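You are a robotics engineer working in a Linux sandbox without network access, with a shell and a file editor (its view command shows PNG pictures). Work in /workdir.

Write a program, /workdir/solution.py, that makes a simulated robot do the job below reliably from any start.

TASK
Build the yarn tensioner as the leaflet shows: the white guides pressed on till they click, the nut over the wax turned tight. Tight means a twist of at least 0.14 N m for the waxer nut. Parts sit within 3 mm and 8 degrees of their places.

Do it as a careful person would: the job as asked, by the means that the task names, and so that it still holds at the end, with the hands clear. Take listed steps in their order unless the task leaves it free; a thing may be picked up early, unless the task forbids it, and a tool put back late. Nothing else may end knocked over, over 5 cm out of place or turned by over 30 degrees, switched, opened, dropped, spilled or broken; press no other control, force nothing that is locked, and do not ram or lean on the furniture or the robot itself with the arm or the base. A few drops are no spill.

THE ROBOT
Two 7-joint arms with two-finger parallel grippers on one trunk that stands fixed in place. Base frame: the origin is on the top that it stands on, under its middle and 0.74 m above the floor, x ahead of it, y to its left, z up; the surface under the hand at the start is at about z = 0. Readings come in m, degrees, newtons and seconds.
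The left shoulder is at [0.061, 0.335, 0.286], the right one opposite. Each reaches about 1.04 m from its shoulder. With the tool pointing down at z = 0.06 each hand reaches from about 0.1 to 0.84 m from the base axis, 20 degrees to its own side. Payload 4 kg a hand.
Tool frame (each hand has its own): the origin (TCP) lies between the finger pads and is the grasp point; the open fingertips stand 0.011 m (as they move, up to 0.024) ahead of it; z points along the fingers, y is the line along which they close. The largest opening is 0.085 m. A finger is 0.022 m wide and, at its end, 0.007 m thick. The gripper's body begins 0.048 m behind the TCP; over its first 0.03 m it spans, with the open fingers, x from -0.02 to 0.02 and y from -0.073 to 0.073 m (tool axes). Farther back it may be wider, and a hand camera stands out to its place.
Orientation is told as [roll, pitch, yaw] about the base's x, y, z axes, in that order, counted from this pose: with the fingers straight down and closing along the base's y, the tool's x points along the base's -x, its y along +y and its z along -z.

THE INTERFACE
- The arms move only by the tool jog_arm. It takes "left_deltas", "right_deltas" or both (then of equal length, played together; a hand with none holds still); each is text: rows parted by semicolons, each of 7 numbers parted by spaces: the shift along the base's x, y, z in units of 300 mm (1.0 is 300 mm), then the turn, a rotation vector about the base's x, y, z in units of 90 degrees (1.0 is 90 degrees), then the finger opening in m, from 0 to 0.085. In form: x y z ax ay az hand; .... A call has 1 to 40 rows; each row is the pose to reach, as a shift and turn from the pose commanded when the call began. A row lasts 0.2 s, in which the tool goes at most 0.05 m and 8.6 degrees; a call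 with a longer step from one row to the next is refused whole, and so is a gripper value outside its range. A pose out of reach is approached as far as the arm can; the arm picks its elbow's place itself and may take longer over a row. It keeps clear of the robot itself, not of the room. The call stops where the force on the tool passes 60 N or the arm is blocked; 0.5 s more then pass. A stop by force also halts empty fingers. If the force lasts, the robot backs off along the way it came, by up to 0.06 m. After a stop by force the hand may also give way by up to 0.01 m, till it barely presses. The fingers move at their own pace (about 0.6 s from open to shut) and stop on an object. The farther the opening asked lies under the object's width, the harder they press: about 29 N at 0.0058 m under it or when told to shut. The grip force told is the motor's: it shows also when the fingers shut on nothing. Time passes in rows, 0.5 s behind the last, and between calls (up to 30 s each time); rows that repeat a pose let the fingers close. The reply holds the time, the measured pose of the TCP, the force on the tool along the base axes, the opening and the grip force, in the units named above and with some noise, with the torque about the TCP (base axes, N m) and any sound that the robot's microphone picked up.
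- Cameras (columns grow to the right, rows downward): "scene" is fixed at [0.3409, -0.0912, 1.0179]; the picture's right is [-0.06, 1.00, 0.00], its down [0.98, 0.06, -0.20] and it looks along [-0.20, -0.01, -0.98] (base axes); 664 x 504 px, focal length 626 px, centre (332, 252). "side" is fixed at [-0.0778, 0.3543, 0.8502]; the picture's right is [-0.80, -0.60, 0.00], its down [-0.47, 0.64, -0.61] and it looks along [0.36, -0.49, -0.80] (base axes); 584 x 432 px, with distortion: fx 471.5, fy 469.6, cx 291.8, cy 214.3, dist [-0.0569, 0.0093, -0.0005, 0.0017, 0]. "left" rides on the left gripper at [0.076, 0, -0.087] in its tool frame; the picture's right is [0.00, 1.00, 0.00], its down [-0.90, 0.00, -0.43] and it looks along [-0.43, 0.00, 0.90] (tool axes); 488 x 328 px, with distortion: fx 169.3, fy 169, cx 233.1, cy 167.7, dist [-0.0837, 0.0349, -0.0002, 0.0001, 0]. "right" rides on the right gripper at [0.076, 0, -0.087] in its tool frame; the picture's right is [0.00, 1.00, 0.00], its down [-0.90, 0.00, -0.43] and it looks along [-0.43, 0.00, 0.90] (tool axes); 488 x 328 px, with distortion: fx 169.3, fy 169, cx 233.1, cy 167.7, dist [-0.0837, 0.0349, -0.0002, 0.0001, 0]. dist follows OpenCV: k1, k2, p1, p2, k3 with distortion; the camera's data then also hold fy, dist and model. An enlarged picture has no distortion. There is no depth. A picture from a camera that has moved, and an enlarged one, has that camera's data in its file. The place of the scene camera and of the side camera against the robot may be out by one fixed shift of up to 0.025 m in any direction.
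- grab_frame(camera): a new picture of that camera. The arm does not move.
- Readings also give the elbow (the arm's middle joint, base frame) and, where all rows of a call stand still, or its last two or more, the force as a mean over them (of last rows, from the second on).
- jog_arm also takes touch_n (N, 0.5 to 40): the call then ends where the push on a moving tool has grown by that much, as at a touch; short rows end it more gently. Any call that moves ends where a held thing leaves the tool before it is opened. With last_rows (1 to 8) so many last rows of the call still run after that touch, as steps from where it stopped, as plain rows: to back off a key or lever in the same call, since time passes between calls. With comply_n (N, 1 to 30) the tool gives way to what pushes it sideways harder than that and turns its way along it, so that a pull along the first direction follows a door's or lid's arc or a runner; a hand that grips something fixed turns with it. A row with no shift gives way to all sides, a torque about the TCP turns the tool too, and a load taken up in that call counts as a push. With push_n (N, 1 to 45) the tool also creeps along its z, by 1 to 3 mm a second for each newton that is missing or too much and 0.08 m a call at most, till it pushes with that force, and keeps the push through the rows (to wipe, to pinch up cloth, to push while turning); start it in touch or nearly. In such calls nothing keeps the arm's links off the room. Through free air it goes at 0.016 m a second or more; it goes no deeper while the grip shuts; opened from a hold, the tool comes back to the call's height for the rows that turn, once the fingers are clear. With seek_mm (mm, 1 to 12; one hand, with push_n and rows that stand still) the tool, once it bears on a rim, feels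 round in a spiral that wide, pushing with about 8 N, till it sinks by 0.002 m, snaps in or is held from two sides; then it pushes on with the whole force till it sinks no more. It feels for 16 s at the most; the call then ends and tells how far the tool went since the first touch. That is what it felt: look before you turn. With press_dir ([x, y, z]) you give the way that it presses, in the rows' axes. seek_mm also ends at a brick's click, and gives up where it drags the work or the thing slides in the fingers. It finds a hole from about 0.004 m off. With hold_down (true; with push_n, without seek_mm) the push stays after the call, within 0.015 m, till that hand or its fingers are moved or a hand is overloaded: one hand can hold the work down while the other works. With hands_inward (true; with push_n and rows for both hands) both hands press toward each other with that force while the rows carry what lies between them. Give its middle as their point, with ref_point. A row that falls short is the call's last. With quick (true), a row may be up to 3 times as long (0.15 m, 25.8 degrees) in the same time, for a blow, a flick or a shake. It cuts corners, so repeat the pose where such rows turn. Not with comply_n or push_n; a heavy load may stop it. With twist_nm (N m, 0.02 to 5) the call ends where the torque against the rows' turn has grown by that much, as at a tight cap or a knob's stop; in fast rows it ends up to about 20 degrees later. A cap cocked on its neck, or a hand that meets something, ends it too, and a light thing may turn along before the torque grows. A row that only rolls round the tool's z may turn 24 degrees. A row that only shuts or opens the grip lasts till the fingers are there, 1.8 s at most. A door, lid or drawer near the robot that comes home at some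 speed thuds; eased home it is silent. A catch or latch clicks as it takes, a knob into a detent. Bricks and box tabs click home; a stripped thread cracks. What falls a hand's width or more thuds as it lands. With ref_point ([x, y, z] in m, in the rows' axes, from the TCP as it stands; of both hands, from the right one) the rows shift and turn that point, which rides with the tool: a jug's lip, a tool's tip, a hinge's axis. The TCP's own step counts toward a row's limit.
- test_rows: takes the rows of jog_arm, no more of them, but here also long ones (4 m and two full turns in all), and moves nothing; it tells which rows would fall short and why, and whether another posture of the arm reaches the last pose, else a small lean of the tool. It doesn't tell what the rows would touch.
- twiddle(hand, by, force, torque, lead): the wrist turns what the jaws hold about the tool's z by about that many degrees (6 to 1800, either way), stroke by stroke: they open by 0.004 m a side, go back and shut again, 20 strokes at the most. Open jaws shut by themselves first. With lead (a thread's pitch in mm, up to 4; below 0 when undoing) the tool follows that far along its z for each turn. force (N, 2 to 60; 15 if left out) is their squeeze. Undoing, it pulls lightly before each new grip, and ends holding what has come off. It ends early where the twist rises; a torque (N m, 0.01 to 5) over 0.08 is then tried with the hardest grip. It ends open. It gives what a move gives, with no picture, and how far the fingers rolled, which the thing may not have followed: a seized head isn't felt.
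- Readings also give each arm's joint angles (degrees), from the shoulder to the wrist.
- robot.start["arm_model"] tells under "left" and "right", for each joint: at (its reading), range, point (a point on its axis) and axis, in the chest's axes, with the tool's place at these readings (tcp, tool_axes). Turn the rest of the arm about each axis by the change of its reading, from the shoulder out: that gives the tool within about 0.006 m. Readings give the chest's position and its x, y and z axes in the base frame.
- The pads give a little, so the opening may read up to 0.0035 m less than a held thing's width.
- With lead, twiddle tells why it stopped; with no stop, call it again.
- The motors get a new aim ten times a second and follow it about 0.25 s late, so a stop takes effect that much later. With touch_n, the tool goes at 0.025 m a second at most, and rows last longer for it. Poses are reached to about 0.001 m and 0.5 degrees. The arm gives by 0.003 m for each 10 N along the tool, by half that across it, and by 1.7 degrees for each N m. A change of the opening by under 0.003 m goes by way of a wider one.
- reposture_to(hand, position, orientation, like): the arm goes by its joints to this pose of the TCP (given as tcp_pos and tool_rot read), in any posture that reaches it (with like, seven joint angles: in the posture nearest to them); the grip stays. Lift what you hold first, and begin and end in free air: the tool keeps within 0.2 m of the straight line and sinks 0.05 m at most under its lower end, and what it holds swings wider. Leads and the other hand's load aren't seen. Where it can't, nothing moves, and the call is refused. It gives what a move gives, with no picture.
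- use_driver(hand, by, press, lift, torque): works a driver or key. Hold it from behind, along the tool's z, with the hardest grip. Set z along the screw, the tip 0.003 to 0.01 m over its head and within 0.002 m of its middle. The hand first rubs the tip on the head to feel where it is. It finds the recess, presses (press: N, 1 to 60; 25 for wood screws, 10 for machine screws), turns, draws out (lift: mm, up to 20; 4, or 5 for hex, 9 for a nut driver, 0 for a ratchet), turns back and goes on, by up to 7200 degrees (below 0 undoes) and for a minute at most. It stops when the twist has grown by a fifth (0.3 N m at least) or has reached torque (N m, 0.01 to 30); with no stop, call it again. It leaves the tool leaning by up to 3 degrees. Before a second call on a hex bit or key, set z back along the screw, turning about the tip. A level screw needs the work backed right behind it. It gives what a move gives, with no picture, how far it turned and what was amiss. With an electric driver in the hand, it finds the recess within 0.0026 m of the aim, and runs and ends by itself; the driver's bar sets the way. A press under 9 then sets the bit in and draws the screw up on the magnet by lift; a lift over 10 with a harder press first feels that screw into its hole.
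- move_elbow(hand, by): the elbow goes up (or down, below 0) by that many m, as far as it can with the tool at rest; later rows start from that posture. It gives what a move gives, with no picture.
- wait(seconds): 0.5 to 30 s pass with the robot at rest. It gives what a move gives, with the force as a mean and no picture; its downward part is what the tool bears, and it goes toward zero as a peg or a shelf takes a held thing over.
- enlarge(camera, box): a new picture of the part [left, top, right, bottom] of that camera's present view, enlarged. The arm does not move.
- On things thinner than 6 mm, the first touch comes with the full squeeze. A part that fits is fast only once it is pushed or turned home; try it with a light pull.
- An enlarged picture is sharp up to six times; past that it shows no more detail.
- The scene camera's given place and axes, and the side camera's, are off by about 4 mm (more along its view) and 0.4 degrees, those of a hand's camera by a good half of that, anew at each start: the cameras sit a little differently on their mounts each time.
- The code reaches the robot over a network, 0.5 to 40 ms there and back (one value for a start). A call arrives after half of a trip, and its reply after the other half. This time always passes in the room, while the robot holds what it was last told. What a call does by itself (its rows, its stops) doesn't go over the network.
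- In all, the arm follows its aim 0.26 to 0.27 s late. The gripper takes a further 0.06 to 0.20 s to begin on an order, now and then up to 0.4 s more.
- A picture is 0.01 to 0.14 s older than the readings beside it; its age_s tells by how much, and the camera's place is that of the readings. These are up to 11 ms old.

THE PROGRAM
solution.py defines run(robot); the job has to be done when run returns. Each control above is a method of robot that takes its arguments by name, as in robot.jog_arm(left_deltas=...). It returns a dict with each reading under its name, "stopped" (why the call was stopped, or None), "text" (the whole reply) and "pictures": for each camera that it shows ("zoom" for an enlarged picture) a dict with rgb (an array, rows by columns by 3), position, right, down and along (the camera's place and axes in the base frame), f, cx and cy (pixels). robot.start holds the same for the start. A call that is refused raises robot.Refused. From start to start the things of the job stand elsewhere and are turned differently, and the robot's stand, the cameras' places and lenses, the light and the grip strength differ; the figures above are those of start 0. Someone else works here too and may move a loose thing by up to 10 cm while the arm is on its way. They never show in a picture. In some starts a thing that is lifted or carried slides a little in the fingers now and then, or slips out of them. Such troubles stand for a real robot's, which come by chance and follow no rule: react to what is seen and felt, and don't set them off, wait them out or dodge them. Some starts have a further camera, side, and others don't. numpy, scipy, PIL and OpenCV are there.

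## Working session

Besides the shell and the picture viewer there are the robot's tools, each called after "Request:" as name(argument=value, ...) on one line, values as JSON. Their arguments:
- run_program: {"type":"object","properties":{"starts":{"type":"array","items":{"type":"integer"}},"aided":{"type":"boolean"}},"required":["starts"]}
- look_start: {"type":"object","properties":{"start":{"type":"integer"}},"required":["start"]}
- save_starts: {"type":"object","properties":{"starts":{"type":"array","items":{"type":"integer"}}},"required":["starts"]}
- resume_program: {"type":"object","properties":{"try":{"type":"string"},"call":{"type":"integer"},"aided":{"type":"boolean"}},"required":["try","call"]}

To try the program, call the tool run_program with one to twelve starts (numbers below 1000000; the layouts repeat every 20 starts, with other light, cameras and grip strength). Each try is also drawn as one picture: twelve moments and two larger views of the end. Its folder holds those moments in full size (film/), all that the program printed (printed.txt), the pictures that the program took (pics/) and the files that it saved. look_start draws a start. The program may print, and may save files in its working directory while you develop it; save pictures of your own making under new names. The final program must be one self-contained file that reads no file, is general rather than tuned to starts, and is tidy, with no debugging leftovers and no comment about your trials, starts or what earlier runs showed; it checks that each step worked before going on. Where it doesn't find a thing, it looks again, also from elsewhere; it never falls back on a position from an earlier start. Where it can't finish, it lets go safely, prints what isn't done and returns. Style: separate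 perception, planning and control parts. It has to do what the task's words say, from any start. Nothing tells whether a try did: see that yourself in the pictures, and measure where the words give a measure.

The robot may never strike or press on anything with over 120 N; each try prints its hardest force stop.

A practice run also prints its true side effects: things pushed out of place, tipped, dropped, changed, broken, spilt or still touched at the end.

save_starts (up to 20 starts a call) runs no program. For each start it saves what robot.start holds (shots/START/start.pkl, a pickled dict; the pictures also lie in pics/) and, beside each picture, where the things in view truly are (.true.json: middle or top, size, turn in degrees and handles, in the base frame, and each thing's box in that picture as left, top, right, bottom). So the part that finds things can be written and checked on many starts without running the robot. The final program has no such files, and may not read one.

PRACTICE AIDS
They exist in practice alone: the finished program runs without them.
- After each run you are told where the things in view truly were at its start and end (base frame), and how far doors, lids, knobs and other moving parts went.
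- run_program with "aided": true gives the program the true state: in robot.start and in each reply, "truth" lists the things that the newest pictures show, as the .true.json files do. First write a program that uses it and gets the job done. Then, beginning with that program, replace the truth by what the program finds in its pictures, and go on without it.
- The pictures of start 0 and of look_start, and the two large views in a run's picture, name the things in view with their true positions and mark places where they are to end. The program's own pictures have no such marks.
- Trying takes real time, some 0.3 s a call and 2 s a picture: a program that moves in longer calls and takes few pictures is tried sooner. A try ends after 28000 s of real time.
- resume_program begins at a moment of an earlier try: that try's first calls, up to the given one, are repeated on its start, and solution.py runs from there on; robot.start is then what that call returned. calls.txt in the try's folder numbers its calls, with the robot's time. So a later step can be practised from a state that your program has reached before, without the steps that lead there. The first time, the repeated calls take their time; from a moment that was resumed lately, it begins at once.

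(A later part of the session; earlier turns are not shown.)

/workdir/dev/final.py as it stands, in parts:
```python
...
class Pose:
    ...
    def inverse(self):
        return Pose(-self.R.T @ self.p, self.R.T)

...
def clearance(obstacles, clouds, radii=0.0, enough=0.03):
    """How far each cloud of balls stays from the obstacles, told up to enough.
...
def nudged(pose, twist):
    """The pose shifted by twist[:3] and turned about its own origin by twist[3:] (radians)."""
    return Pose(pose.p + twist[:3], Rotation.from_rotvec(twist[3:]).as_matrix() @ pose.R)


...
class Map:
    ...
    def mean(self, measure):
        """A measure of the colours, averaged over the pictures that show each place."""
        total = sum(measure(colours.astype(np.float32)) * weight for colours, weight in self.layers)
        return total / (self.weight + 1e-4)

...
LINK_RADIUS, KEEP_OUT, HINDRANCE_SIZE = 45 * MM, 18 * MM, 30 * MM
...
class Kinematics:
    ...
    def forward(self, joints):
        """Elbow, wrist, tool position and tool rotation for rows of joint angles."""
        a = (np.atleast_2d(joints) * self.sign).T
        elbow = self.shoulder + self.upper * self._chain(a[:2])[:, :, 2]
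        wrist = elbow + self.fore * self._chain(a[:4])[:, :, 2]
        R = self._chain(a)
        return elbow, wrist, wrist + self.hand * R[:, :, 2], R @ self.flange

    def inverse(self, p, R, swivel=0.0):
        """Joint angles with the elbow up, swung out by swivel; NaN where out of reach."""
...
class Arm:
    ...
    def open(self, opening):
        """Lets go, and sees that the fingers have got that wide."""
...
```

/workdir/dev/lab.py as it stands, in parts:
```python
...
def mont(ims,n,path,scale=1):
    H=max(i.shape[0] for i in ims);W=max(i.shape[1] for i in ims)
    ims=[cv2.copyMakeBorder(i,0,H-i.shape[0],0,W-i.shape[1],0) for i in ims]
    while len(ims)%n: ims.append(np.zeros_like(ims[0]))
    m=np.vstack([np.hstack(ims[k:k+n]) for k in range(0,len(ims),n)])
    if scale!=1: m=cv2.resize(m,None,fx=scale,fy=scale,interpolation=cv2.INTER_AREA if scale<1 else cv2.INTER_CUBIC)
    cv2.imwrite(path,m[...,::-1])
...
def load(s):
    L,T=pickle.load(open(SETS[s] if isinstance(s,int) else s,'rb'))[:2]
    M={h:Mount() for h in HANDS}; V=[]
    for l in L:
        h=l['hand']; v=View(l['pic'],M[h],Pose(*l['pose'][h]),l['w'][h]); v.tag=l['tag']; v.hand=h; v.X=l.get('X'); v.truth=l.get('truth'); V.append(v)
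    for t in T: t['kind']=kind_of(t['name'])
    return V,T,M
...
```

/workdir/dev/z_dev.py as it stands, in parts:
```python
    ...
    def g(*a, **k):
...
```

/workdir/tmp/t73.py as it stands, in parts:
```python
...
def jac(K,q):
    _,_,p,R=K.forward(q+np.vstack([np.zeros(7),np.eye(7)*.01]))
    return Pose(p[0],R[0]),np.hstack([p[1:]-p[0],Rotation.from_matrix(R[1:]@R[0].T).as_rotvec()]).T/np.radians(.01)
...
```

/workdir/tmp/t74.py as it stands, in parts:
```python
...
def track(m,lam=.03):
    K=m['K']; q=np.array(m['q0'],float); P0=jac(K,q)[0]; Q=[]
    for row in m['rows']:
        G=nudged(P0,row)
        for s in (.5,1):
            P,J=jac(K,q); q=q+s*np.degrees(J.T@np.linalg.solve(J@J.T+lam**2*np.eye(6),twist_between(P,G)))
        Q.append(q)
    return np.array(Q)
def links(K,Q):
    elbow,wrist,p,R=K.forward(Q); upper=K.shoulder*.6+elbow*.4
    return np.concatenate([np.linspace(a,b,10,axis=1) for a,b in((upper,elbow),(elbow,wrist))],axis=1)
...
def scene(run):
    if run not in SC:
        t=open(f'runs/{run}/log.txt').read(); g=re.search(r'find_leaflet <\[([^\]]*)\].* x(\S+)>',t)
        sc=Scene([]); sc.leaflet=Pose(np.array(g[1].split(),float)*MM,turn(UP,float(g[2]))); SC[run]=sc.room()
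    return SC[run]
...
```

```bash
cd /workdir; cat > tmp/t75.py <<'E'
exec(open('tmp/t74.py').read().split("\nif __name__")[0])
for m in M:
    K=m['K']
    if (m['run'],m['i']) in (('016_start158',312),):
        Q=track(m); _,_,p,R=K.forward(Q); Qp=K.inverse(p,R)
        for i in range(len(Q)): print(i,Q[i].round(),Qp[i].round(),K.forward(Q[i])[0][0])
        print(m['q1'],m['e1'])
    if (m['run'],m['i']) in (('015_start137',284),('015_start127',189),('015_start129',108),('015_start121',182),('016_start146',439),('016_start146',260),('016_start154',70)):
        Q=track(m); L=links(K,Q); d=np.linalg.norm(L[...,:2],axis=2); i,j=np.unravel_index(d.argmin(),d.shape); print(m['run'],m['i'],L[i,j]*1e3,j,'end err',np.linalg.norm(K.forward(Q[-1])[0]-K.forward(m['q1'])[0]),m['dt'],len(Q))
E=[]
for m in M:
    if m['stopped']: continue
    q=track(m)[-1]; e=np.linalg.norm(m['K'].forward(q)[0]-m['K'].forward(m['q1'])[0])
    if e>.03: print(m['run'],m['i'],round(e,3),np.round(m['q0']),np.round(m['q1']),q.round(),m['dt'],len(m['rows']))
E
time python tmp/t75.py
```

```text
015_start121 182 [ 10.47 -17.45 431.85] 14 end err 0.03867886438067894 5.2000000000000455 19
015_start127 189 [  0.43   9.79 551.9 ] 9 end err 0.025283817021263887 2.5 10
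015_start129 108 [ 10.77   9.04 477.72] 8 end err 0.013686209323445978 23.5 30
015_start137 284 [  0.88   3.47 535.65] 9 end err 0.008554085821102512 8.5 37
016_start146 260 [ 55.58  17.69 567.8 ] 9 end err 0.007159341779464063 6.0 27
016_start146 439 [ 52.83   7.14 555.83] 12 end err 0.005190923107502776 3.699999999999932 16
016_start154 70 [ 62.61   1.96 549.3 ] 9 end err 0.007663730268075726 3.799999999999997 16
0 [  4. -16.  22.  96.   3.  97.  -6.] [-30. -14.   0.  96.  -3.  97.   6.] [-0.06 -0.34  0.69]
1 [  6. -15.  24.  98.  -1.  94.  -1.] [-29. -13.  -0.  98.  -7.  95.  11.] [-0.05 -0.34  0.69]
2 [  8. -14.  26.  99.  -4.  91.   5.] [-29. -12.   0.  99. -11.  92.  16.] [-0.04 -0.34  0.69]
3 [ 10. -13.  28. 101.  -8.  87.  12.] [-28. -11.   0. 101. -14.  89.  22.] [-0.03 -0.35  0.7 ]
4 [ 12. -11.  30. 102. -13.  84.  19.] [-27.  -9.  -0. 102. -18.  86.  28.] [-0.02 -0.35  0.7 ]
5 [ 13.  -9.  32. 104. -17.  80.  27.] [-26.  -8.  -0. 104. -23.  83.  35.] [-0.01 -0.35  0.7 ]
6 [ 14.  -8.  34. 106. -23.  77.  35.] [-26.  -6.   0. 106. -27.  79.  41.] [ 0.01 -0.34  0.7 ]
7 [ 15.  -6.  36. 107. -29.  73.  44.] [-25.  -4.  -0. 107. -32.  76.  49.] [ 0.02 -0.34  0.7 ]
8 [ 16.  -3.  37. 109. -36.  70.  55.] [-24.  -3.   0. 109. -38.  71.  57.] [ 0.04 -0.34  0.71]
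9 [ 16.  -1.  38. 112. -43.  66.  66.] [-22.  -0.  -0. 112. -44.  67.  66.] [ 0.06 -0.33  0.71]
10 [ 16.   3.  39. 115. -52.  63.  78.] [-21.   2.   0. 114. -51.  61.  77.] [ 0.08 -0.32  0.71]
11 [ 15.   6.  38. 118. -62.  59.  92.] [-19.   5.  -0. 118. -59.  55.  90.] [ 0.1  -0.32  0.7 ]
12 [ 14.  10.  37. 121. -73.  54. 108.] [-18.   9.   0. 121. -69.  47. 105.] [ 0.13 -0.31  0.7 ]
13 [ 14.  14.  36. 125. -82.  49. 121.] [-16.  12.  -0. 125. -78.  40. 118.] [ 0.16 -0.31  0.69]
14 [ 14.  14.  35. 125. -83.  49. 121.] [-16.  12.  -0. 125. -79.  40. 119.] [ 0.16 -0.31  0.69]
15 [ 14.  16.  37. 125. -78.  47. 118.] [-16.  13.   0. 125. -73.  36. 114.] [ 0.17 -0.3   0.69]
16 [ 15.  18.  38. 126. -75.  44. 115.] [-16.  15.   0. 126. -67.  32. 109.] [ 0.18 -0.3   0.69]
17 [ 15.  20.  39. 126. -71.  40. 112.] [-16.  16.   0. 126. -61.  28. 103.] [ 0.2  -0.29  0.68]
18 [ 16.  22.  41. 127. -69.  36. 111.] [-16.  18.   0. 127. -53.  23.  96.] [ 0.21 -0.29  0.68]
19 [ 17.  24.  42. 127. -69.  32. 111.] [-16.  20.   0. 127. -45.  17.  88.] [ 0.23 -0.28  0.67]
20 [ 16.  27.  42. 128. -72.  26. 115.] [-16.  22.   0. 128. -34.  11.  79.] [ 0.24 -0.28  0.66]
21 [ 13.  29.  38. 129. -85.  18. 128.] [-16.  25.  -0. 129.  -8.   2.  54.] [ 0.26 -0.29  0.65]
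22 [  13.   33.   39.  129. -119.   21.  163.] [-16.  28.   0. 129.  -8. -10.  56.] [ 0.28 -0.28  0.64]
23 [  14.   39.   41.  131. -128.   35.  170.] [-16.  32.   0. 131.  15. -21.  35.] [ 0.32 -0.27  0.61]
24 [  12.   41.   38.  132. -129.   44.  172.] [-16.  35.  -0. 132.  27. -28.  24.] [ 0.33 -0.27  0.6 ]
25 [  10.   42.   35.  133. -128.   50.  171.] [-16.  37.   0. 133.  36. -34.  16.] [ 0.34 -0.28  0.6 ]
26 [   7.   43.   32.  133. -125.   55.  170.] [-16.  39.   0. 133.  44. -39.   8.] [ 0.35 -0.29  0.59]
27 [   5.   44.   28.  134. -121.   60.  168.] [-16.  40.   0. 134.  52. -44.   2.] [ 0.35 -0.3   0.59]
28 [   3.   45.   26.  134. -117.   63.  165.] [-16.  42.   0. 134.  59. -48.  -4.] [ 0.36 -0.31  0.58]
29 [   3.   45.   25.  134. -117.   64.  166.] [-16.  42.   0. 134.  58. -48.  -4.] [ 0.36 -0.31  0.58]
30 [   3.   45.   25.  134. -117.   64.  166.] [-16.  42.   0. 134.  58. -48.  -4.] [ 0.36 -0.31  0.58]
[-49.0, 49.5, -49.1, 131.8, -19.4, -28.8, 83.1] [0.2614, -0.5746, 0.5643]
015_start121 118 0.032 [ 70.  71. -21.  25.  15. 100. -19.] [ 82.  42.  14. 136.  16. -49. -13.] [ 88.  45.  21. 135.  20. -51. -19.] 5.0 17
015_start121 182 0.039 [ 69.  48.  15.  72. -12.  62. -93.] [107.  47.  34. 130. -24. -29. -25.] [112.  51.  42. 130. -14. -28. -38.] 5.2000000000000455 19
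015_start123 115 0.108 [  2.  42. -17. 136.  57. -33.   5.] [ 62.  61.  43.  34.  -3. 117.  64.] [ 46.  65. -32.  29.  55. 127.  39.] 9.899999999999977 40
015_start123 117 0.433 [ 62.  61.  44.  34.  -3. 118.  65.] [ 62.  61.  44.  34.  -3. 118.  65.] [-14.  54. -58. 134. -25. -32.  71.] 1.2000000000000455 38
015_start127 278 0.039 [-147.   27. -125.   96.   13.   92.  -19.] [-163.   31. -135.   94.   22.  108.  -44.] [-171.   27. -135.   94.   19.  105.  -38.] 1.900000000000091 7
015_start127 286 0.234 [-173.   27. -136.   94.   19.  105.  -35.] [ -37.   28.  -53.  131.   38.   37. -104.] [-142.  -26. -128.  134.  -37.   35.  -18.] 4.0 16
015_start128 113 0.046 [ 17.   4.   3. 118.  32.  26. -18.] [  9.  54. -26. 133.  54. -44.  17.] [ 16.  51. -16. 134.  56. -51.  12.] 6.800000000000011 31
015_start137 109 0.04 [  45.   29.   16.  115.  -37.   32. -102.] [ -9.  55. -19. 140.  58. -52.  23.] [-16.  56. -28. 141.  55. -45.  28.] 38.5 39
015_start137 189 0.039 [-38.  33. -20. 132.  70. -13. -29.] [ 44.  64. -30.  66.  42. 101.  12.] [ 38.  67. -42.  66.  50. 106.   7.] 9.300000000000011 40
015_start137 291 0.121 [ 83.  53.   9. 135. -41. -61. -12.] [ 12.  47. -19. 135.  45. -40.  13.] [ 35.  44.  12. 136.  58. -57.  -7.] 2.599999999999909 9
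016_start149 132 0.03 [-29. -19.  28.  95.   9. 102. -18.] [ 42.  51.   1. 111.  60. -47. -18.] [ 47.  52.   7. 112.  58. -51. -21.] 8.899999999999977 39
016_start151 250 0.035 [  31.   34.   22.  103.  -17.   46. -100.] [ 72.  45.  18. 138. -73. -38.  -8.] [ 78.  47.  27. 139. -70. -32. -11.] 7.199999999999989 32
016_start153 384 0.033 [   8.   46.   16.   88.    8.   63. -134.] [  5.  23. -51. 136.  38.  56.  10.] [  6.  18. -48. 137.  34.  54.  14.] 7.2000000000000455 33
016_start156 405 0.25 [ 50.  47. -15. 124.  65. -35.  -6.] [-11.  23. -61.  93.   8.  74. -58.] [-100.  -26. -108.   95.  -35.   85.  -12.] 9.200000000000045 40
016_start157 274 0.046 [ -6.   1.  -8. 126.  -0.  54. -83.] [-45.  22. -25. 133.  -0.  39. -40.] [-28.  20.  -4. 133. -12.  40. -26.] 3.0 6
016_start157 295 0.038 [-29. -10. -36. 133.  -7.  56.  98.] [ 14.  22. -30. 134.  30.  43.  12.] [  2.  24. -45. 134.  35.  47.   5.] 3.7000000000000455 6
016_start158 353 0.043 [  6.  18. -27. 136.  43. -23. -15.] [-32. -19.  26.  95.   8. 102. -16.] [-15. -21.  33.  95.  11. 102. -26.] 6.5 29
real	0m23.525s
user	0m23.466s
sys	0m0.056s
```

View /workdir/shots/6/pics/000_side.png

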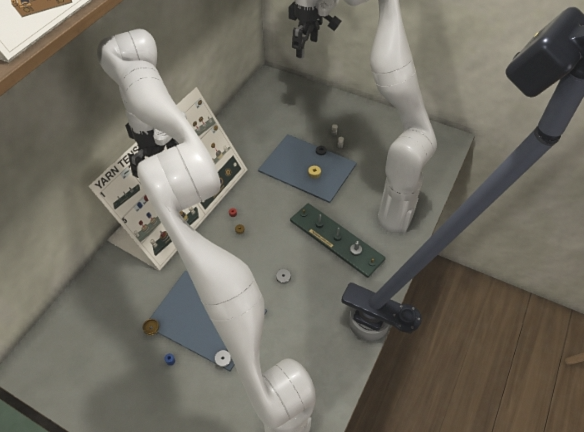

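```bash
cd /workdir; cat > tmp/t76.py <<'E'
exec(open('/workdir/dev/lab.py').read())
ims=[]
for s in (0,1,2,3,6,7,9,12):
    st=pickle.load(open(f'shots/{s}/start.pkl','rb'))
    if 'side' not in st['pictures']: continue
    c=st['pictures']['side']; im=c['rgb'].copy()
    for z in np.arange(0,.9,.05):
        r=np.array([0,0,z])-c['position']; u=c['cx']+c['f']*(r@c['right'])/(r@c['along']); v=c['cy']+c['f']*(r@c['down'])/(r@c['along'])
        cv2.circle(im,(int(u),int(v)),3 if abs(z-.5)>.01 else 6,(255,0,0),-1)
    print(s,c['position']); ims.append(im)
mont(ims[:4],2,'tmp/a.png',.8)
E
python tmp/t76.py
cat > tmp/t77.py <<'E'
exec(open('tmp/t74.py').read().split("\nif __name__")[0])
A=[]
for m in M:
    if m['stopped'] or not m['run'].startswith('016'): continue
    K=m['K']; P0=jac(K,np.array(m['q0'],float))[0]; G=[nudged(P0,r) for r in m['rows']]
    Qp=K.inverse([g.p for g in [P0]+G],[g.R for g in [P0]+G]); e=K.forward(Qp)[0]
    d0=K.forward(m['q0'])[0][0]-e[0]; d1=K.forward(m['q1'])[0][0]-e[-1]
    L=links(K,Qp); sc=scene(m['run'])
    A.append([len(G),(np.abs(Qp[1:,5])<25).sum(),np.linalg.norm(d0),np.linalg.norm(d1),clearance(sc[3:],L,LINK_RADIUS,.5).min(),clearance(sc[3:],L[:,9:10],LINK_RADIUS,.5).min(),clearance(sc,L[:,9:10],LINK_RADIUS,.5).min(),m['h']=='right'])
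A=np.array(A); g=(A[:,3]-A[:,2])
for nm,sel in (('plain',A[:,1]==0),('singular',A[:,1]>0)):
    print(nm,sel.sum(),'growth/row',np.nanpercentile(g[sel]/A[sel,0]*1e3,[50,90,99,100]),'end err',np.nanpercentile(A[sel,3]*1e3,[50,90,99,100]),'sing rows',A[sel,1].mean())
for r in (0,1): print(r,np.nanpercentile(A[A[:,7]==r,4:7]*1e3,[0,1,5,25,50],axis=0).T)
E
python tmp/t77.py
```

```text
0 [-0.08  0.35  0.85]
1 [-0.21  1.05  0.82]
2 [0.32 0.72 0.65]
3 [-0.33  0.91  1.3 ]
6 [-0.09  0.59  1.22]
7 [-0.21 -0.7   0.79]
9 [0.22 0.64 0.72]
12 [-1.09  2.28  0.79]
plain 1354 growth/row [0.62 4.29 6.12 8.88] end err [ 39.61  94.61 151.3  232.74] sing rows 0.0
singular 71 growth/row [ 0.43  4.59  7.83 11.17] end err [ 43.61 131.82 241.99 263.48] sing rows 6.52112676056338
0 [[ 18.62  34.1   74.58 135.18 187.26]
 [ 96.9  115.53 144.61 190.26 227.24]
 [ 19.09  19.58  23.15  95.73 139.83]]
1 [[ 12.11  42.06  72.44 135.41 183.97]
 [114.88 125.29 131.27 183.48 208.66]
 [ 15.57  49.64  81.67 136.67 164.48]]
```

View /workdir/tmp/a.png

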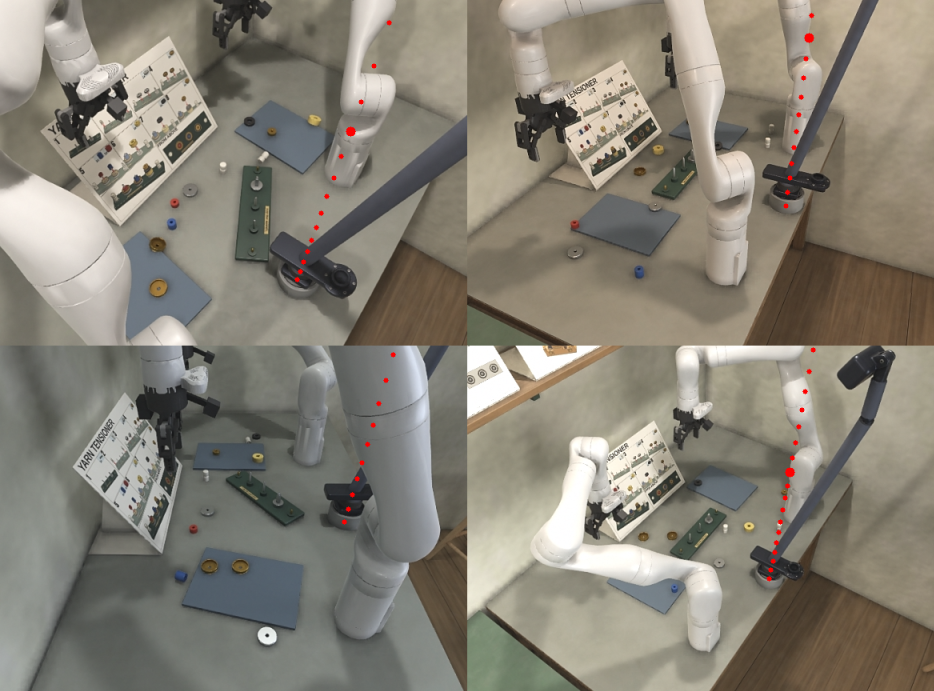

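```bash
cd /workdir; cat tmp/t44.py; python tmp/t44.py 016_start158 286-293 365-373; cat dev/d_find.py
```

```text
"""pictures of a run between two calls: RUN from to"""
exec(open('dev/lab.py').read())
st,L=pickle.load(open(f'runs/{sys.argv[1]}/calls.pkl','rb')); ims=[]
for a in sys.argv[2:]:
  lo,hi=map(int,(a+'-'+a).split('-')[:2])
  for i in range(lo,hi+1):
    n,k,r=L[i]
    if n=='enlarge':
        im=cv2.imdecode(r['pictures']['zoom']['rgb'],1); im=cv2.resize(im,(600,403)); cv2.putText(im,str(i),(5,20),0,.7,(255,0,0),2); ims.append(im)
mont(ims,2 if len(ims)<7 else 3,'tmp/a.png',1 if len(ims)<7 else .75)


HOLE_SHADE = 0.12


def colour_of(tones):
    """Lightness, redness and blueness, as logarithms."""
    red, green, blue = np.moveaxis(np.log(np.maximum(tones, 1.0)), -1, 0)
    return np.stack([(red + green + blue) / 3, red - green, blue - green], axis=-1)


def likeness(colours, reference):
    """From 0 to 1, how well colours suit a (mean, spread) pair."""
    mean, spread = np.array(reference, np.float32)
    return 1 / (1 + (np.sum(((colours - mean) / spread) ** 2, axis=-1) / 6) ** 2)


def learn_bench_colour(views):
    """Takes the commonest colour in these pictures of one camera for the bench's."""
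    views[0].mount.bench = np.median(
        np.concatenate([colour_of(v.tones[::4, ::4]).reshape(-1, 3) for v in views]), axis=0)


def ridges(image, half):
    """What remains of an image where straight lines, 2 * half cells long, fit under it."""
    ends = np.round(half * heading(np.arange(0, 180, 10))[:, :2]).astype(int)
    lines = [cv2.line(np.zeros((2 * half + 1,) * 2, np.uint8), half + end, half - end, 1)
             for end in ends]
    return np.max([cv2.morphologyEx(image, cv2.MORPH_OPEN, line) for line in lines], axis=0)


class Map:
    """Pictures laid flat on a level plane over the bench; rows run along y, columns along x."""
    CORNER, CELL, SIZE = np.array([-0.08, -0.8]), 2 * MM, (420, 800)

    def __init__(self, views, height, scene):
        self.height = height
        self.bench = scene.on_bench(self.CORNER + self.CELL * np.indices(self.SIZE).T)
        self.layers = [self._lay_flat(view) for view in views]
        self.weight = sum(weight for _, weight in self.layers)

    def _lay_flat(self, view):
        camera = view.camera
        lens = np.array([[view.f, 0, view.centre[0]], [0, view.f, view.centre[1]], [0, 0, 1]])
        rows, columns = np.mgrid[:view.rgb.shape[0]:4, :view.rgb.shape[1]:4] + 1.5
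        rays = unit(np.dstack([columns, rows, np.ones_like(rows)]) @ np.linalg.inv(lens).T
                    @ camera.R.T)
        quality = view.sees(camera.p + 0.3 * rays) * np.maximum(-rays[..., 2] - 0.4, 0) ** 2
        quality = cv2.resize(cv2.erode(quality.astype(np.float32), None), view.rgb.shape[1::-1])
        warp = lens @ camera.R.T @ np.column_stack([
            [self.CELL, 0, 0], [0, self.CELL, 0], [*self.CORNER, self.height] - camera.p])
        fine = max(self.CELL * view.f / camera.p[2] / 3, 0.3)
        colours = colour_of(cv2.GaussianBlur(view.tones, (0, 0), fine)) - view.mount.bench
        colours, weight = (cv2.warpPerspective(image.astype(np.float32), warp, self.SIZE,
                                               flags=cv2.INTER_LINEAR | cv2.WARP_INVERSE_MAP)
                           for image in (colours, quality))
        return (colours * (weight[..., None] > 0)).astype(np.float16), weight * self.bench

    def place(self, cell):
        return np.array([*(self.CORNER + self.CELL * np.asarray(cell)), self.height])

    def mean(self, measure):
        """A measure of the colours, averaged over the pictures that show each place."""
        total = sum(measure(colours.astype(np.float32)) * weight for colours, weight in self.layers)
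        return total / (self.weight + 1e-4)

    def rectangles(self, block, colour, count, yaws=range(0, 180, 3)):
        """The poses at which the block's footprint best fills a patch of that colour."""
        seen = (self.weight > 1e-3).astype(np.float32)
        image = cv2.resize(np.dstack([seen * self.mean(lambda c: likeness(c, colour)), seen]),
                           None, fx=0.5, fy=0.5, interpolation=cv2.INTER_AREA)
        inner = np.round(block.half[:2] / self.CELL / 2).astype(int) * 2 + 1
        found, side = [], 460
        for yaw in yaws:
            R = turn(UP, yaw)[:2, :2]
            warp = np.column_stack([R, np.array(image.shape[1::-1]) / 2 - R @ [side / 2, side / 2]])
            turned = cv2.warpAffine(image, warp, (side, side),
                                    flags=cv2.INTER_LINEAR | cv2.WARP_INVERSE_MAP)
            inside, whole = (cv2.boxFilter(turned, -1, tuple(map(int, size)), normalize=False)
                             for size in (inner, inner + 8))
            score = (inside[..., 0] / (0.7 * inside[..., 1] + 0.3 * inner.prod())
                     - (whole - inside)[..., 0] / ((whole - inside)[..., 1] + 20))
            for _ in range(count):
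                _, best, _, cell = cv2.minMaxLoc(score)
                middle = self.place(2 * warp @ [*cell, 1] + 0.5) * [1, 1, 0]
                found.append((best, Pose(middle, turn(UP, yaw))))
                cv2.ellipse(score, cell, tuple(map(int, inner)), 0, 0, 360, -1, -1)
        chosen = []
        for score, pose in sorted(found, key=lambda item: -item[0]):
            if score > 0.2 and all(np.any(np.abs(other.local(pose.p)[:2]) > 1.8 * block.half[:2])
                                   for other in chosen):
                chosen.append(pose)
        return [pose.shifted(-pose.R @ (block.middle * [1, 1, 0])) for pose in chosen[:count]]

    def spots(self):
        """The places where something stands out from its surroundings, as a blob or by detail."""
        places = []
        for size, cap, blur, least in ((35, 0.4, 3, 0.07), (9, 0.15, 4, 0.013)):
            def contrast(colours):
                coded = np.clip(128 + colours * [110, 220, 220], 0, 255).astype(np.uint8)
                apart = cv2.absdiff(coded, cv2.medianBlur(coded, size)).astype(np.float32) / 110
                return np.clip(np.linalg.norm(apart, axis=2) - 0.02, 0, cap)

            salience = cv2.GaussianBlur(self.mean(contrast), (0, 0), blur)
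            salience -= 0.8 * ridges(salience, 20)
            peaks = (salience >= cv2.dilate(salience, np.ones((11, 11)))) & (salience > least)
            for cell in np.argwhere(peaks)[np.argsort(-salience[peaks])]:
                place = self.place(cell[::-1])
                if all(np.linalg.norm(place - other) > 10 * MM for other in places):
                    places.append(place)
        return places


def best_views(views, point, count):
    """The pictures that show a place whole and most sharply."""
    around = point + 0.028 * heading(np.arange(0, 360, 45))
    cost = [v.pixel_size(point) / max(unit(v.camera.p - point)[2], 0.1)
            / (v.sees(around).mean() + 1e-3) ** 4 for v in views]
    return [views[i] for i in np.argsort(cost)[:count] if views[i].sees(point[None])[0]]


class Patch:
    """The edges round a point, as a camera aimed at that point would show them."""
    PIXEL, HALF, REACH, BINS = 0.9 * MM, 48, 17, 8

    def __init__(self, view, point):
        self.eye, self.point = view.camera.p, point
        self.R = frame_about(point - self.eye)
        across = np.arange(-self.HALF, self.HALF + 1) * self.PIXEL
        places = point + np.dstack(np.meshgrid(across, across)) @ self.R[:, :2].T
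        fine = max(0.4 * self.PIXEL / view.pixel_size(point), 0.3)
        tones = cv2.remap(cv2.GaussianBlur(view.tones, (0, 0), fine),
                          view.project(places).astype(np.float32), None, cv2.INTER_LINEAR,
                          borderMode=cv2.BORDER_REPLICATE)
        self.colours = colour_of(tones) - view.mount.bench
        down, right = np.gradient(np.log(tones), axis=(0, 1))
        slopes = np.array([np.sqrt(np.mean((c * right + s * down) ** 2, axis=2))
                           for c, s, _ in heading(np.arange(self.BINS) * 180 / self.BINS)])
        slopes = np.maximum(slopes - 1.2 * np.roll(slopes, self.BINS // 2, axis=0) - 0.008, 0)
        edges = (view.sees(places) * slopes / (slopes + 0.04)).astype(np.float32)
        self.windows = sliding_window_view(edges, (2 * self.REACH + 1,) * 2, axis=(1, 2))

    @classmethod
    @lru_cache(maxsize=None)
    def templates(cls, kind):
        """The kind's outline for all directions of its axis, in the patch's axes and pixels."""
        axes, outlines, eye = [], [], np.array([0, 0, -0.3])
        for slant in np.arange(0, 91 if kind.reversible else 181, 10):
            R = turn([0, 1, 0], 180 - slant)
            points, directions, lengths = kind.shape.edges(R.T @ eye)
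            picks = np.searchsorted(np.cumsum(lengths), np.linspace(0, 0.99 * lengths.sum(), 100))
            points, directions = points[picks] @ R.T, directions[picks] @ R.T
            points = points / (1 - points[:, 2:] / eye[2]) / cls.PIXEL
            count = int(32 * np.sin(np.radians(slant))) + 1
            for spin in turn(UP, np.arange(count) * 360 / count):
                x, y, _ = (directions @ spin.T).T
                bins = np.round(np.arctan2(x, -y) / np.pi * cls.BINS).astype(int) % cls.BINS
                x, y, _ = np.round(points @ spin.T).astype(int).T + cls.HALF - cls.REACH
                axes.append(spin @ R[:, 2])
                outlines.append((bins, y, x))
        return np.array(axes), outlines

    def suits(self, kind):
        """Whether enough of the patch's middle has the kind's colour."""
        middle = slice(self.HALF - 14, self.HALF + 15)
        return np.mean(likeness(self.colours[middle, middle], kind.colour) > 0.5) > 0.1

    def match(self, kind):
        """For each direction of the kind's axis: the axis, the best place and its score."""
        axes, outlines = self.templates(kind)
        scores = np.array([self.windows[outline].mean(axis=0) for outline in outlines])
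        best = scores.reshape(len(scores), -1).argmax(axis=1)
        shifts = np.column_stack(np.unravel_index(best, scores.shape[1:])[::-1]) - self.REACH
        axes = axes @ self.R.T
        if kind.reversible:
            axes *= np.where(axes[:, 2:] < 0, -1, 1)
        return axes, self.point + self.PIXEL * shifts @ self.R[:, :2].T, scores.max(axis=(1, 2))


def colour_match(part, views):
    """From 0 to 1, how much of the part's surface has the kind's colour in the pictures."""
    kind, pose, shares = part.kind, part.pose, []
    for view in views:
        skin = kind.skin[::3][~kind.shape.hides(kind.skin[::3], pose.local(view.camera.p))]
        points = pose.apply(0.85 * skin)
        points = points[view.sees(points)]
        if len(points):
            colours = colour_of(view.tones_at(view.project(points)[None])) - view.mount.bench
            shares.append(likeness(colours, kind.colour).mean())
    return np.mean(shares) if shares else 0.0


def hole_at_foot(pose, views):
    """Above zero if the pictures show a guide's hole at its foot, below zero if at its head."""
    evidence, circle = 0.0, heading(np.arange(0, 360, 30))
    for view, end in product(views, (-1, 1)):
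        middle = pose.p + end * GUIDE.body.top * pose.axis
        facing = end * pose.axis @ unit(view.camera.p - middle)
        if facing > 0.25 and view.sees(middle[None])[0]:
            rings = middle + np.multiply.outer([1.7 * MM, 5.8 * MM], circle @ pose.R.T)
            inner, outer = np.median(colour_of(view.tones_at(view.project(rings)))[..., 0], axis=1)
            evidence -= end * facing * np.clip((outer - inner) / HOLE_SHADE - 1, -1, 1)
    return evidence


def squared(pose, views):
    """The wax roll's pose, spun till its x axis runs along a side of its square hole."""
    fits = [fit_edges(WAX_HOLE, pose @ spun(spin), views, leeway(0.5, (0.5, 0.5, 8), pose.R),
                      (0.6, 0.3, 0.2)) for spin in range(-45, 45, 15)]
    best = max(fits, key=lambda fit: fit.score)
    return Pose(pose.p, frame_about(pose.axis, best.pose.R[:, 0]))


def fit_either_way(kind, pose, views, known, blurs, screens):
    """Fits a part as it is posed and, where that changes its outline, upside down."""
    ends = (IDENTITY, FLIP) if kind in (DISC, CUP, NUT) else (IDENTITY,)
    return max((fit_edges(kind.shape, pose @ end, views, known, blurs, screens) for end in ends),
               key=lambda fit: fit.score)


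def fit_loose(kind, pose, views, screens):
    """Fits a part that rests on something; a nearly upright or level axis is taken to be so."""
    known = leeway((5, 5, 2), 0.2 if pose.axis[2] == 1 else 10)
    fit = fit_either_way(kind, pose, views, known, (1.6, 0.8, 0.45), screens)
    axis, slack = fit.pose.axis, 6.0
    if abs(axis[2]) > np.cos(np.radians(7)):
        axis, slack = np.sign(axis[2]) * UP, 0.2
    elif abs(axis[2]) < np.sin(np.radians(6)):
        axis, slack = unit(axis * [1, 1, 0]), (0.2, 5, 0.2)
    if kind.reversible and axis[2] < 0 or kind is GUIDE and hole_at_foot(fit.pose, views) < -0.2:
        axis = -axis
    pose = Pose(fit.pose.p, frame_about(axis, UP if abs(axis[2]) < 0.9 else None))
    known = leeway(2.0, slack, pose.R[:, [1, 0, 2]])
    return fit_edges(kind.shape, pose, views, known, (0.7, 0.35), screens)


def plausibility(part, scene):
    """About 1 for a part that can lie loose like that; less if it would float, sink or topple."""
    if any(part.overlaps(Part(seat.kind, scene.bed @ seat.pose)) for seat in scene.built):
        return 0.0
    gaps = clearance(scene.obstacles(but=part), part.skin[:, None]) + 1.3 * MM
    bearing = part.skin[gaps < gaps.min() + 2.5 * MM] - part.pose.p
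    overhang = (bearing @ heading(np.arange(0, 360, 20)).T).min(axis=0).max()
    on_bed = BED_PLATE.distance(scene.bed.local(part.pose.p * [1, 1, 0])) < 1 * MM
    return (np.interp(abs(gaps.min()), [4 * MM, 20 * MM], [1, 0.5])
            * np.interp(overhang, [2 * MM, 6 * MM], [1, 0.8]) * (0.85 if on_bed else 1)
            * np.interp(part.pose.axis[2], [-0.3, -0.2, 0.99, 0.995], [0.9, 1, 1, 1.08]))


def recognise(kind, patch, views, scene):
    """Parts of this kind at the poses that the patch suggests, each with its credibility."""
    axes, places, scores = patch.match(kind)
    upright = np.argmin(angle_between(axes, UP))
    tries = [(UP, places[upright])] if scores[upright] > max(0.55 * scores.max(), 0.12) else []
    for i in np.argsort(-scores):
        if len(tries) == 4 or scores[i] < max(0.8 * scores.max(), 0.15):
            break
        if all(angle_between(axes[i], axis) > (8 if axis is UP else 22) for axis, _ in tries):
            tries.append((axes[i], places[i]))
    screens = scene.screens() if BED_PLATE.distance(scene.bed.local(patch.point)) < 0.03 else ()
    for axis, place in tries:
        pose, ray = Pose(place, frame_about(axis)), place - patch.eye
        for _ in range(2):
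            pose = pose.shifted(ray * (scene.resting(kind, pose).p - pose.p)[2] / ray[2])
        fit = fit_loose(kind, pose, views, screens)
        part = Part(kind, fit.pose)
        part.credibility = (fit.score * (0.6 + 0.4 * colour_match(part, views))
                            * plausibility(part, scene))
        yield part


def examine(point, views, scene, kinds, patch_count=1, view_count=3):
    """The likeliest part of these kinds near a point, or None if nothing suggests one."""
    views = best_views(views, point, view_count)
    patches = [Patch(view, point) for view in views]
    found = [part for kind in kinds if any(patch.suits(kind) for patch in patches)
             for patch in patches[:patch_count] for part in recognise(kind, patch, views, scene)]
    return max(found, key=lambda part: part.credibility, default=None)


def find_parts(views, scene):
    """Adds the missing parts that these pictures show to the scene; returns doubtful places."""
    kinds, guesses = [kind for kind in KINDS if scene.missing(kind) > 0], []
    for spot in Map(views, 12 * MM, scene).spots():
        taken = scene.obstacles() + [(part.kind.body, part.pose, 8 * MM)
                                     for part in guesses if part.credibility > 0.5]
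        if clearance(taken, spot[None, None] + UP * 7 * MM)[0] > 0:
            part = examine(spot, views, scene, kinds)
            guesses += [part] if part else []
    doubtful = []
    for part in sorted(guesses, key=lambda guess: -guess.credibility):
        if any(part.overlaps(other) for other in scene.loose):
            continue
        if part.credibility > 0.3 and scene.missing(part.kind) > 0:
            scene.loose.append(part)
        elif all(np.linalg.norm(part.pose.p - place) > 0.02 for place in doubtful):
            doubtful.append(part.pose.p)
    return doubtful


def flat(shift, sink, rotation):
    """The leeway of something that lies flat: mm across, mm in height, degrees about upright."""
    return leeway((shift, shift, sink), (0.2, 0.2, rotation))


def margin_contrast(leaflet, views):
    """How much lighter than their surroundings the leaflet's lower, left and right margins are."""
    page, half, run = leaflet @ LEAFLET_LEAN, LEAFLET_HEM.half[0], np.linspace(0.05, 0.95, 20)
    contrasts = []
    for start, way, outward in (((-half, 0, 0), (2 * half, 0, 0), (0, 0, -1)),
                                ((-half, 0, 0), (0, 0, 0.12), (-1, 0, 0)),
                                ((half, 0, 0), (0, 0, 0.12), (1, 0, 0))):
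        pairs = page.apply(start + np.outer(run, way) + np.multiply.outer(
            [[-4 * MM], [8 * MM]], outward))
        steps = [0.0]
        for view in views:
            seen = pairs[:, view.sees(pairs).all(axis=0)]
            if seen.size:
                inner, outer = colour_of(view.tones_at(view.project(seen)))[..., 0]
                steps.extend(np.clip(inner - outer, -0.3, 0.3))
        contrasts.append(np.mean(steps))
    return sum(contrasts)


def find_leaflet(views, scene):
    """The leaflet's pose, from the white lines that may be its lower margin, or None."""
    hems = Map(views, 0.0, scene).rectangles(LEAFLET_HEM, PAPER_COLOUR, 5, range(-110, -69))
    poses = [hem.shifted(hem.R @ [across, back, 0]) for hem in hems
             for across, back in product(np.arange(-0.06, 0.061, 0.005), (-0.002, 0.002))]
    contrasts = [margin_contrast(pose, views) for pose in poses]
    return poses[np.argmax(contrasts)] if max(contrasts, default=0) > 0.4 else None


def find_boards(views, scene):
    return [fit_edges(Shape(BOARD, spacing=8), pose, best_views(views, pose.p, 6),
                      flat(6, 0.1, 2), (4, 2, 1)).pose
            for pose in Map(views, 9 * MM, scene).rectangles(BOARD, BOARD_COLOUR, 2)]


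def find_bed(views, scene):
    """The bed's pose from no knowledge of it, or None."""
    fits = [fit_edges(scene.bed_shape(), pose @ spun(way), best_views(views, pose.p, 4),
                      flat(8, 0.5, 3), (4, 2, 1))
            for pose in Map(views, PLATE * MM, scene).rectangles(BED_PLATE, BED_COLOUR, 4)
            for way in (0, 180)]
    best = max(fits, key=lambda fit: fit.score, default=None)
    return best.pose if best and best.score > 0.35 else None


def fit_bed(views, scene, screens=(), calibrate=False):
    """Measures the bed near where it was last seen, looking wider if it is not quite there."""
    shape = scene.bed_shape()
    fits = []
    for shift, blurs in ((2, (1.2, 0.6, 0.3)), (10, (4, 2.2, 1.2, 0.6, 0.3))):
        if calibrate and shift < 10:
            continue
        fits.append(fit_edges(shape, scene.bed, views, flat(shift, 1.5, shift / 2), blurs,
                              screens, calibrate))
        if fits[-1].score > 0.55:
            break
    return max(fits, key=lambda fit: fit.score)


def fit_again(part, view, scene):
    """The part's pose as one more picture shows it, or None if it is no longer there."""
    fit = fit_edges(part.kind.shape, part.pose, [view], leeway((1.5, 1.5, 0.8), 0.3),
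                    (1.6, 0.8, 0.35), scene.screens())
    near = np.linalg.norm(fit.pose.p - part.pose.p) < 5 * MM
    return fit.pose if near and fit.score > 0.4 else None


def between_pads(load):
    """A part in the tool frame as the closing pads leave it: in their middle and along them."""
    pose = load.pose
    axis = pose.axis * ([0, 1, 0] if load.endwise else [1, 0, 1])
    return Part(load.kind, Pose(pose.p * [1, 0, 1], turn_between(pose.axis, axis) @ pose.R))


def fit_held(load, view):
    """Measures a part in the fingers; load has its last known pose in the tool frame.

    The pads let it float a little sideways. If it is not found so, it is looked for as having
    slid or swung between them."""
    kind, pose, (ahead, sideways, _) = load.kind, view.tool @ load.pose, view.tool.R.T

    def fit_from(start, slide, swing):
        axes = frame_about(view.tool.axis if load.endwise else start.axis, sideways)
        known = leeway((1.0, slide, 2 * slide), (swing, 0.5, 0.5), axes)
        return fit_edges(kind.shape, start, [view], known, (1.2, 0.6, 0.3))

    best = max((fit_from(pose.shifted(sideways * (y - load.pose.p[1])), 0.7, 2.0)
                for y in (-1.6 * MM, 0.0, 1.6 * MM)), key=lambda fit: fit.score)
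    if best.score < 0.53:
        fits = [fit_from(Pose(best.pose.p + ahead * across * MM - UP * down * MM,
                              turn(sideways, swing) @ pose.R), 2.0, 8.0)
                for across, down, swing in product((-4, 0, 4), (-3, 2, 7), (-15, 0, 15))]
        best = max([best] + [fit for fit in fits if fit.score > max(best.score + 0.08, 0.45)],
                   key=lambda fit: fit.score)
    pose = squared(best.pose, [view]) if kind is WAX else best.pose
    return Part(kind, view.tool.inverse() @ pose, best.score)


def find_on_post(seat, views, scene):
    """The seat's part if it sits on its post, at any height and either way up, else None."""
    screens, found = scene.screens(but=seat), []
    for rise in np.arange(0, seat.travel + 2 * MM, 4 * MM):
        fit = fit_either_way(seat.kind, (scene.bed @ seat.pose).shifted(UP * rise), views,
                             leeway((0.5, 0.5, 2.5), (1.5, 1.5, 0.5)), (1.2, 0.6, 0.35), screens)
        part = Part(seat.kind, fit.pose)
        part.credibility = fit.score * (0.6 + 0.4 * colour_match(part, views)) * (
            1.0 if rise else 1.1)
        found.append(part)
    best = max(found, key=lambda part: part.credibility)
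    return best if best.credibility > 0.4 else None
```

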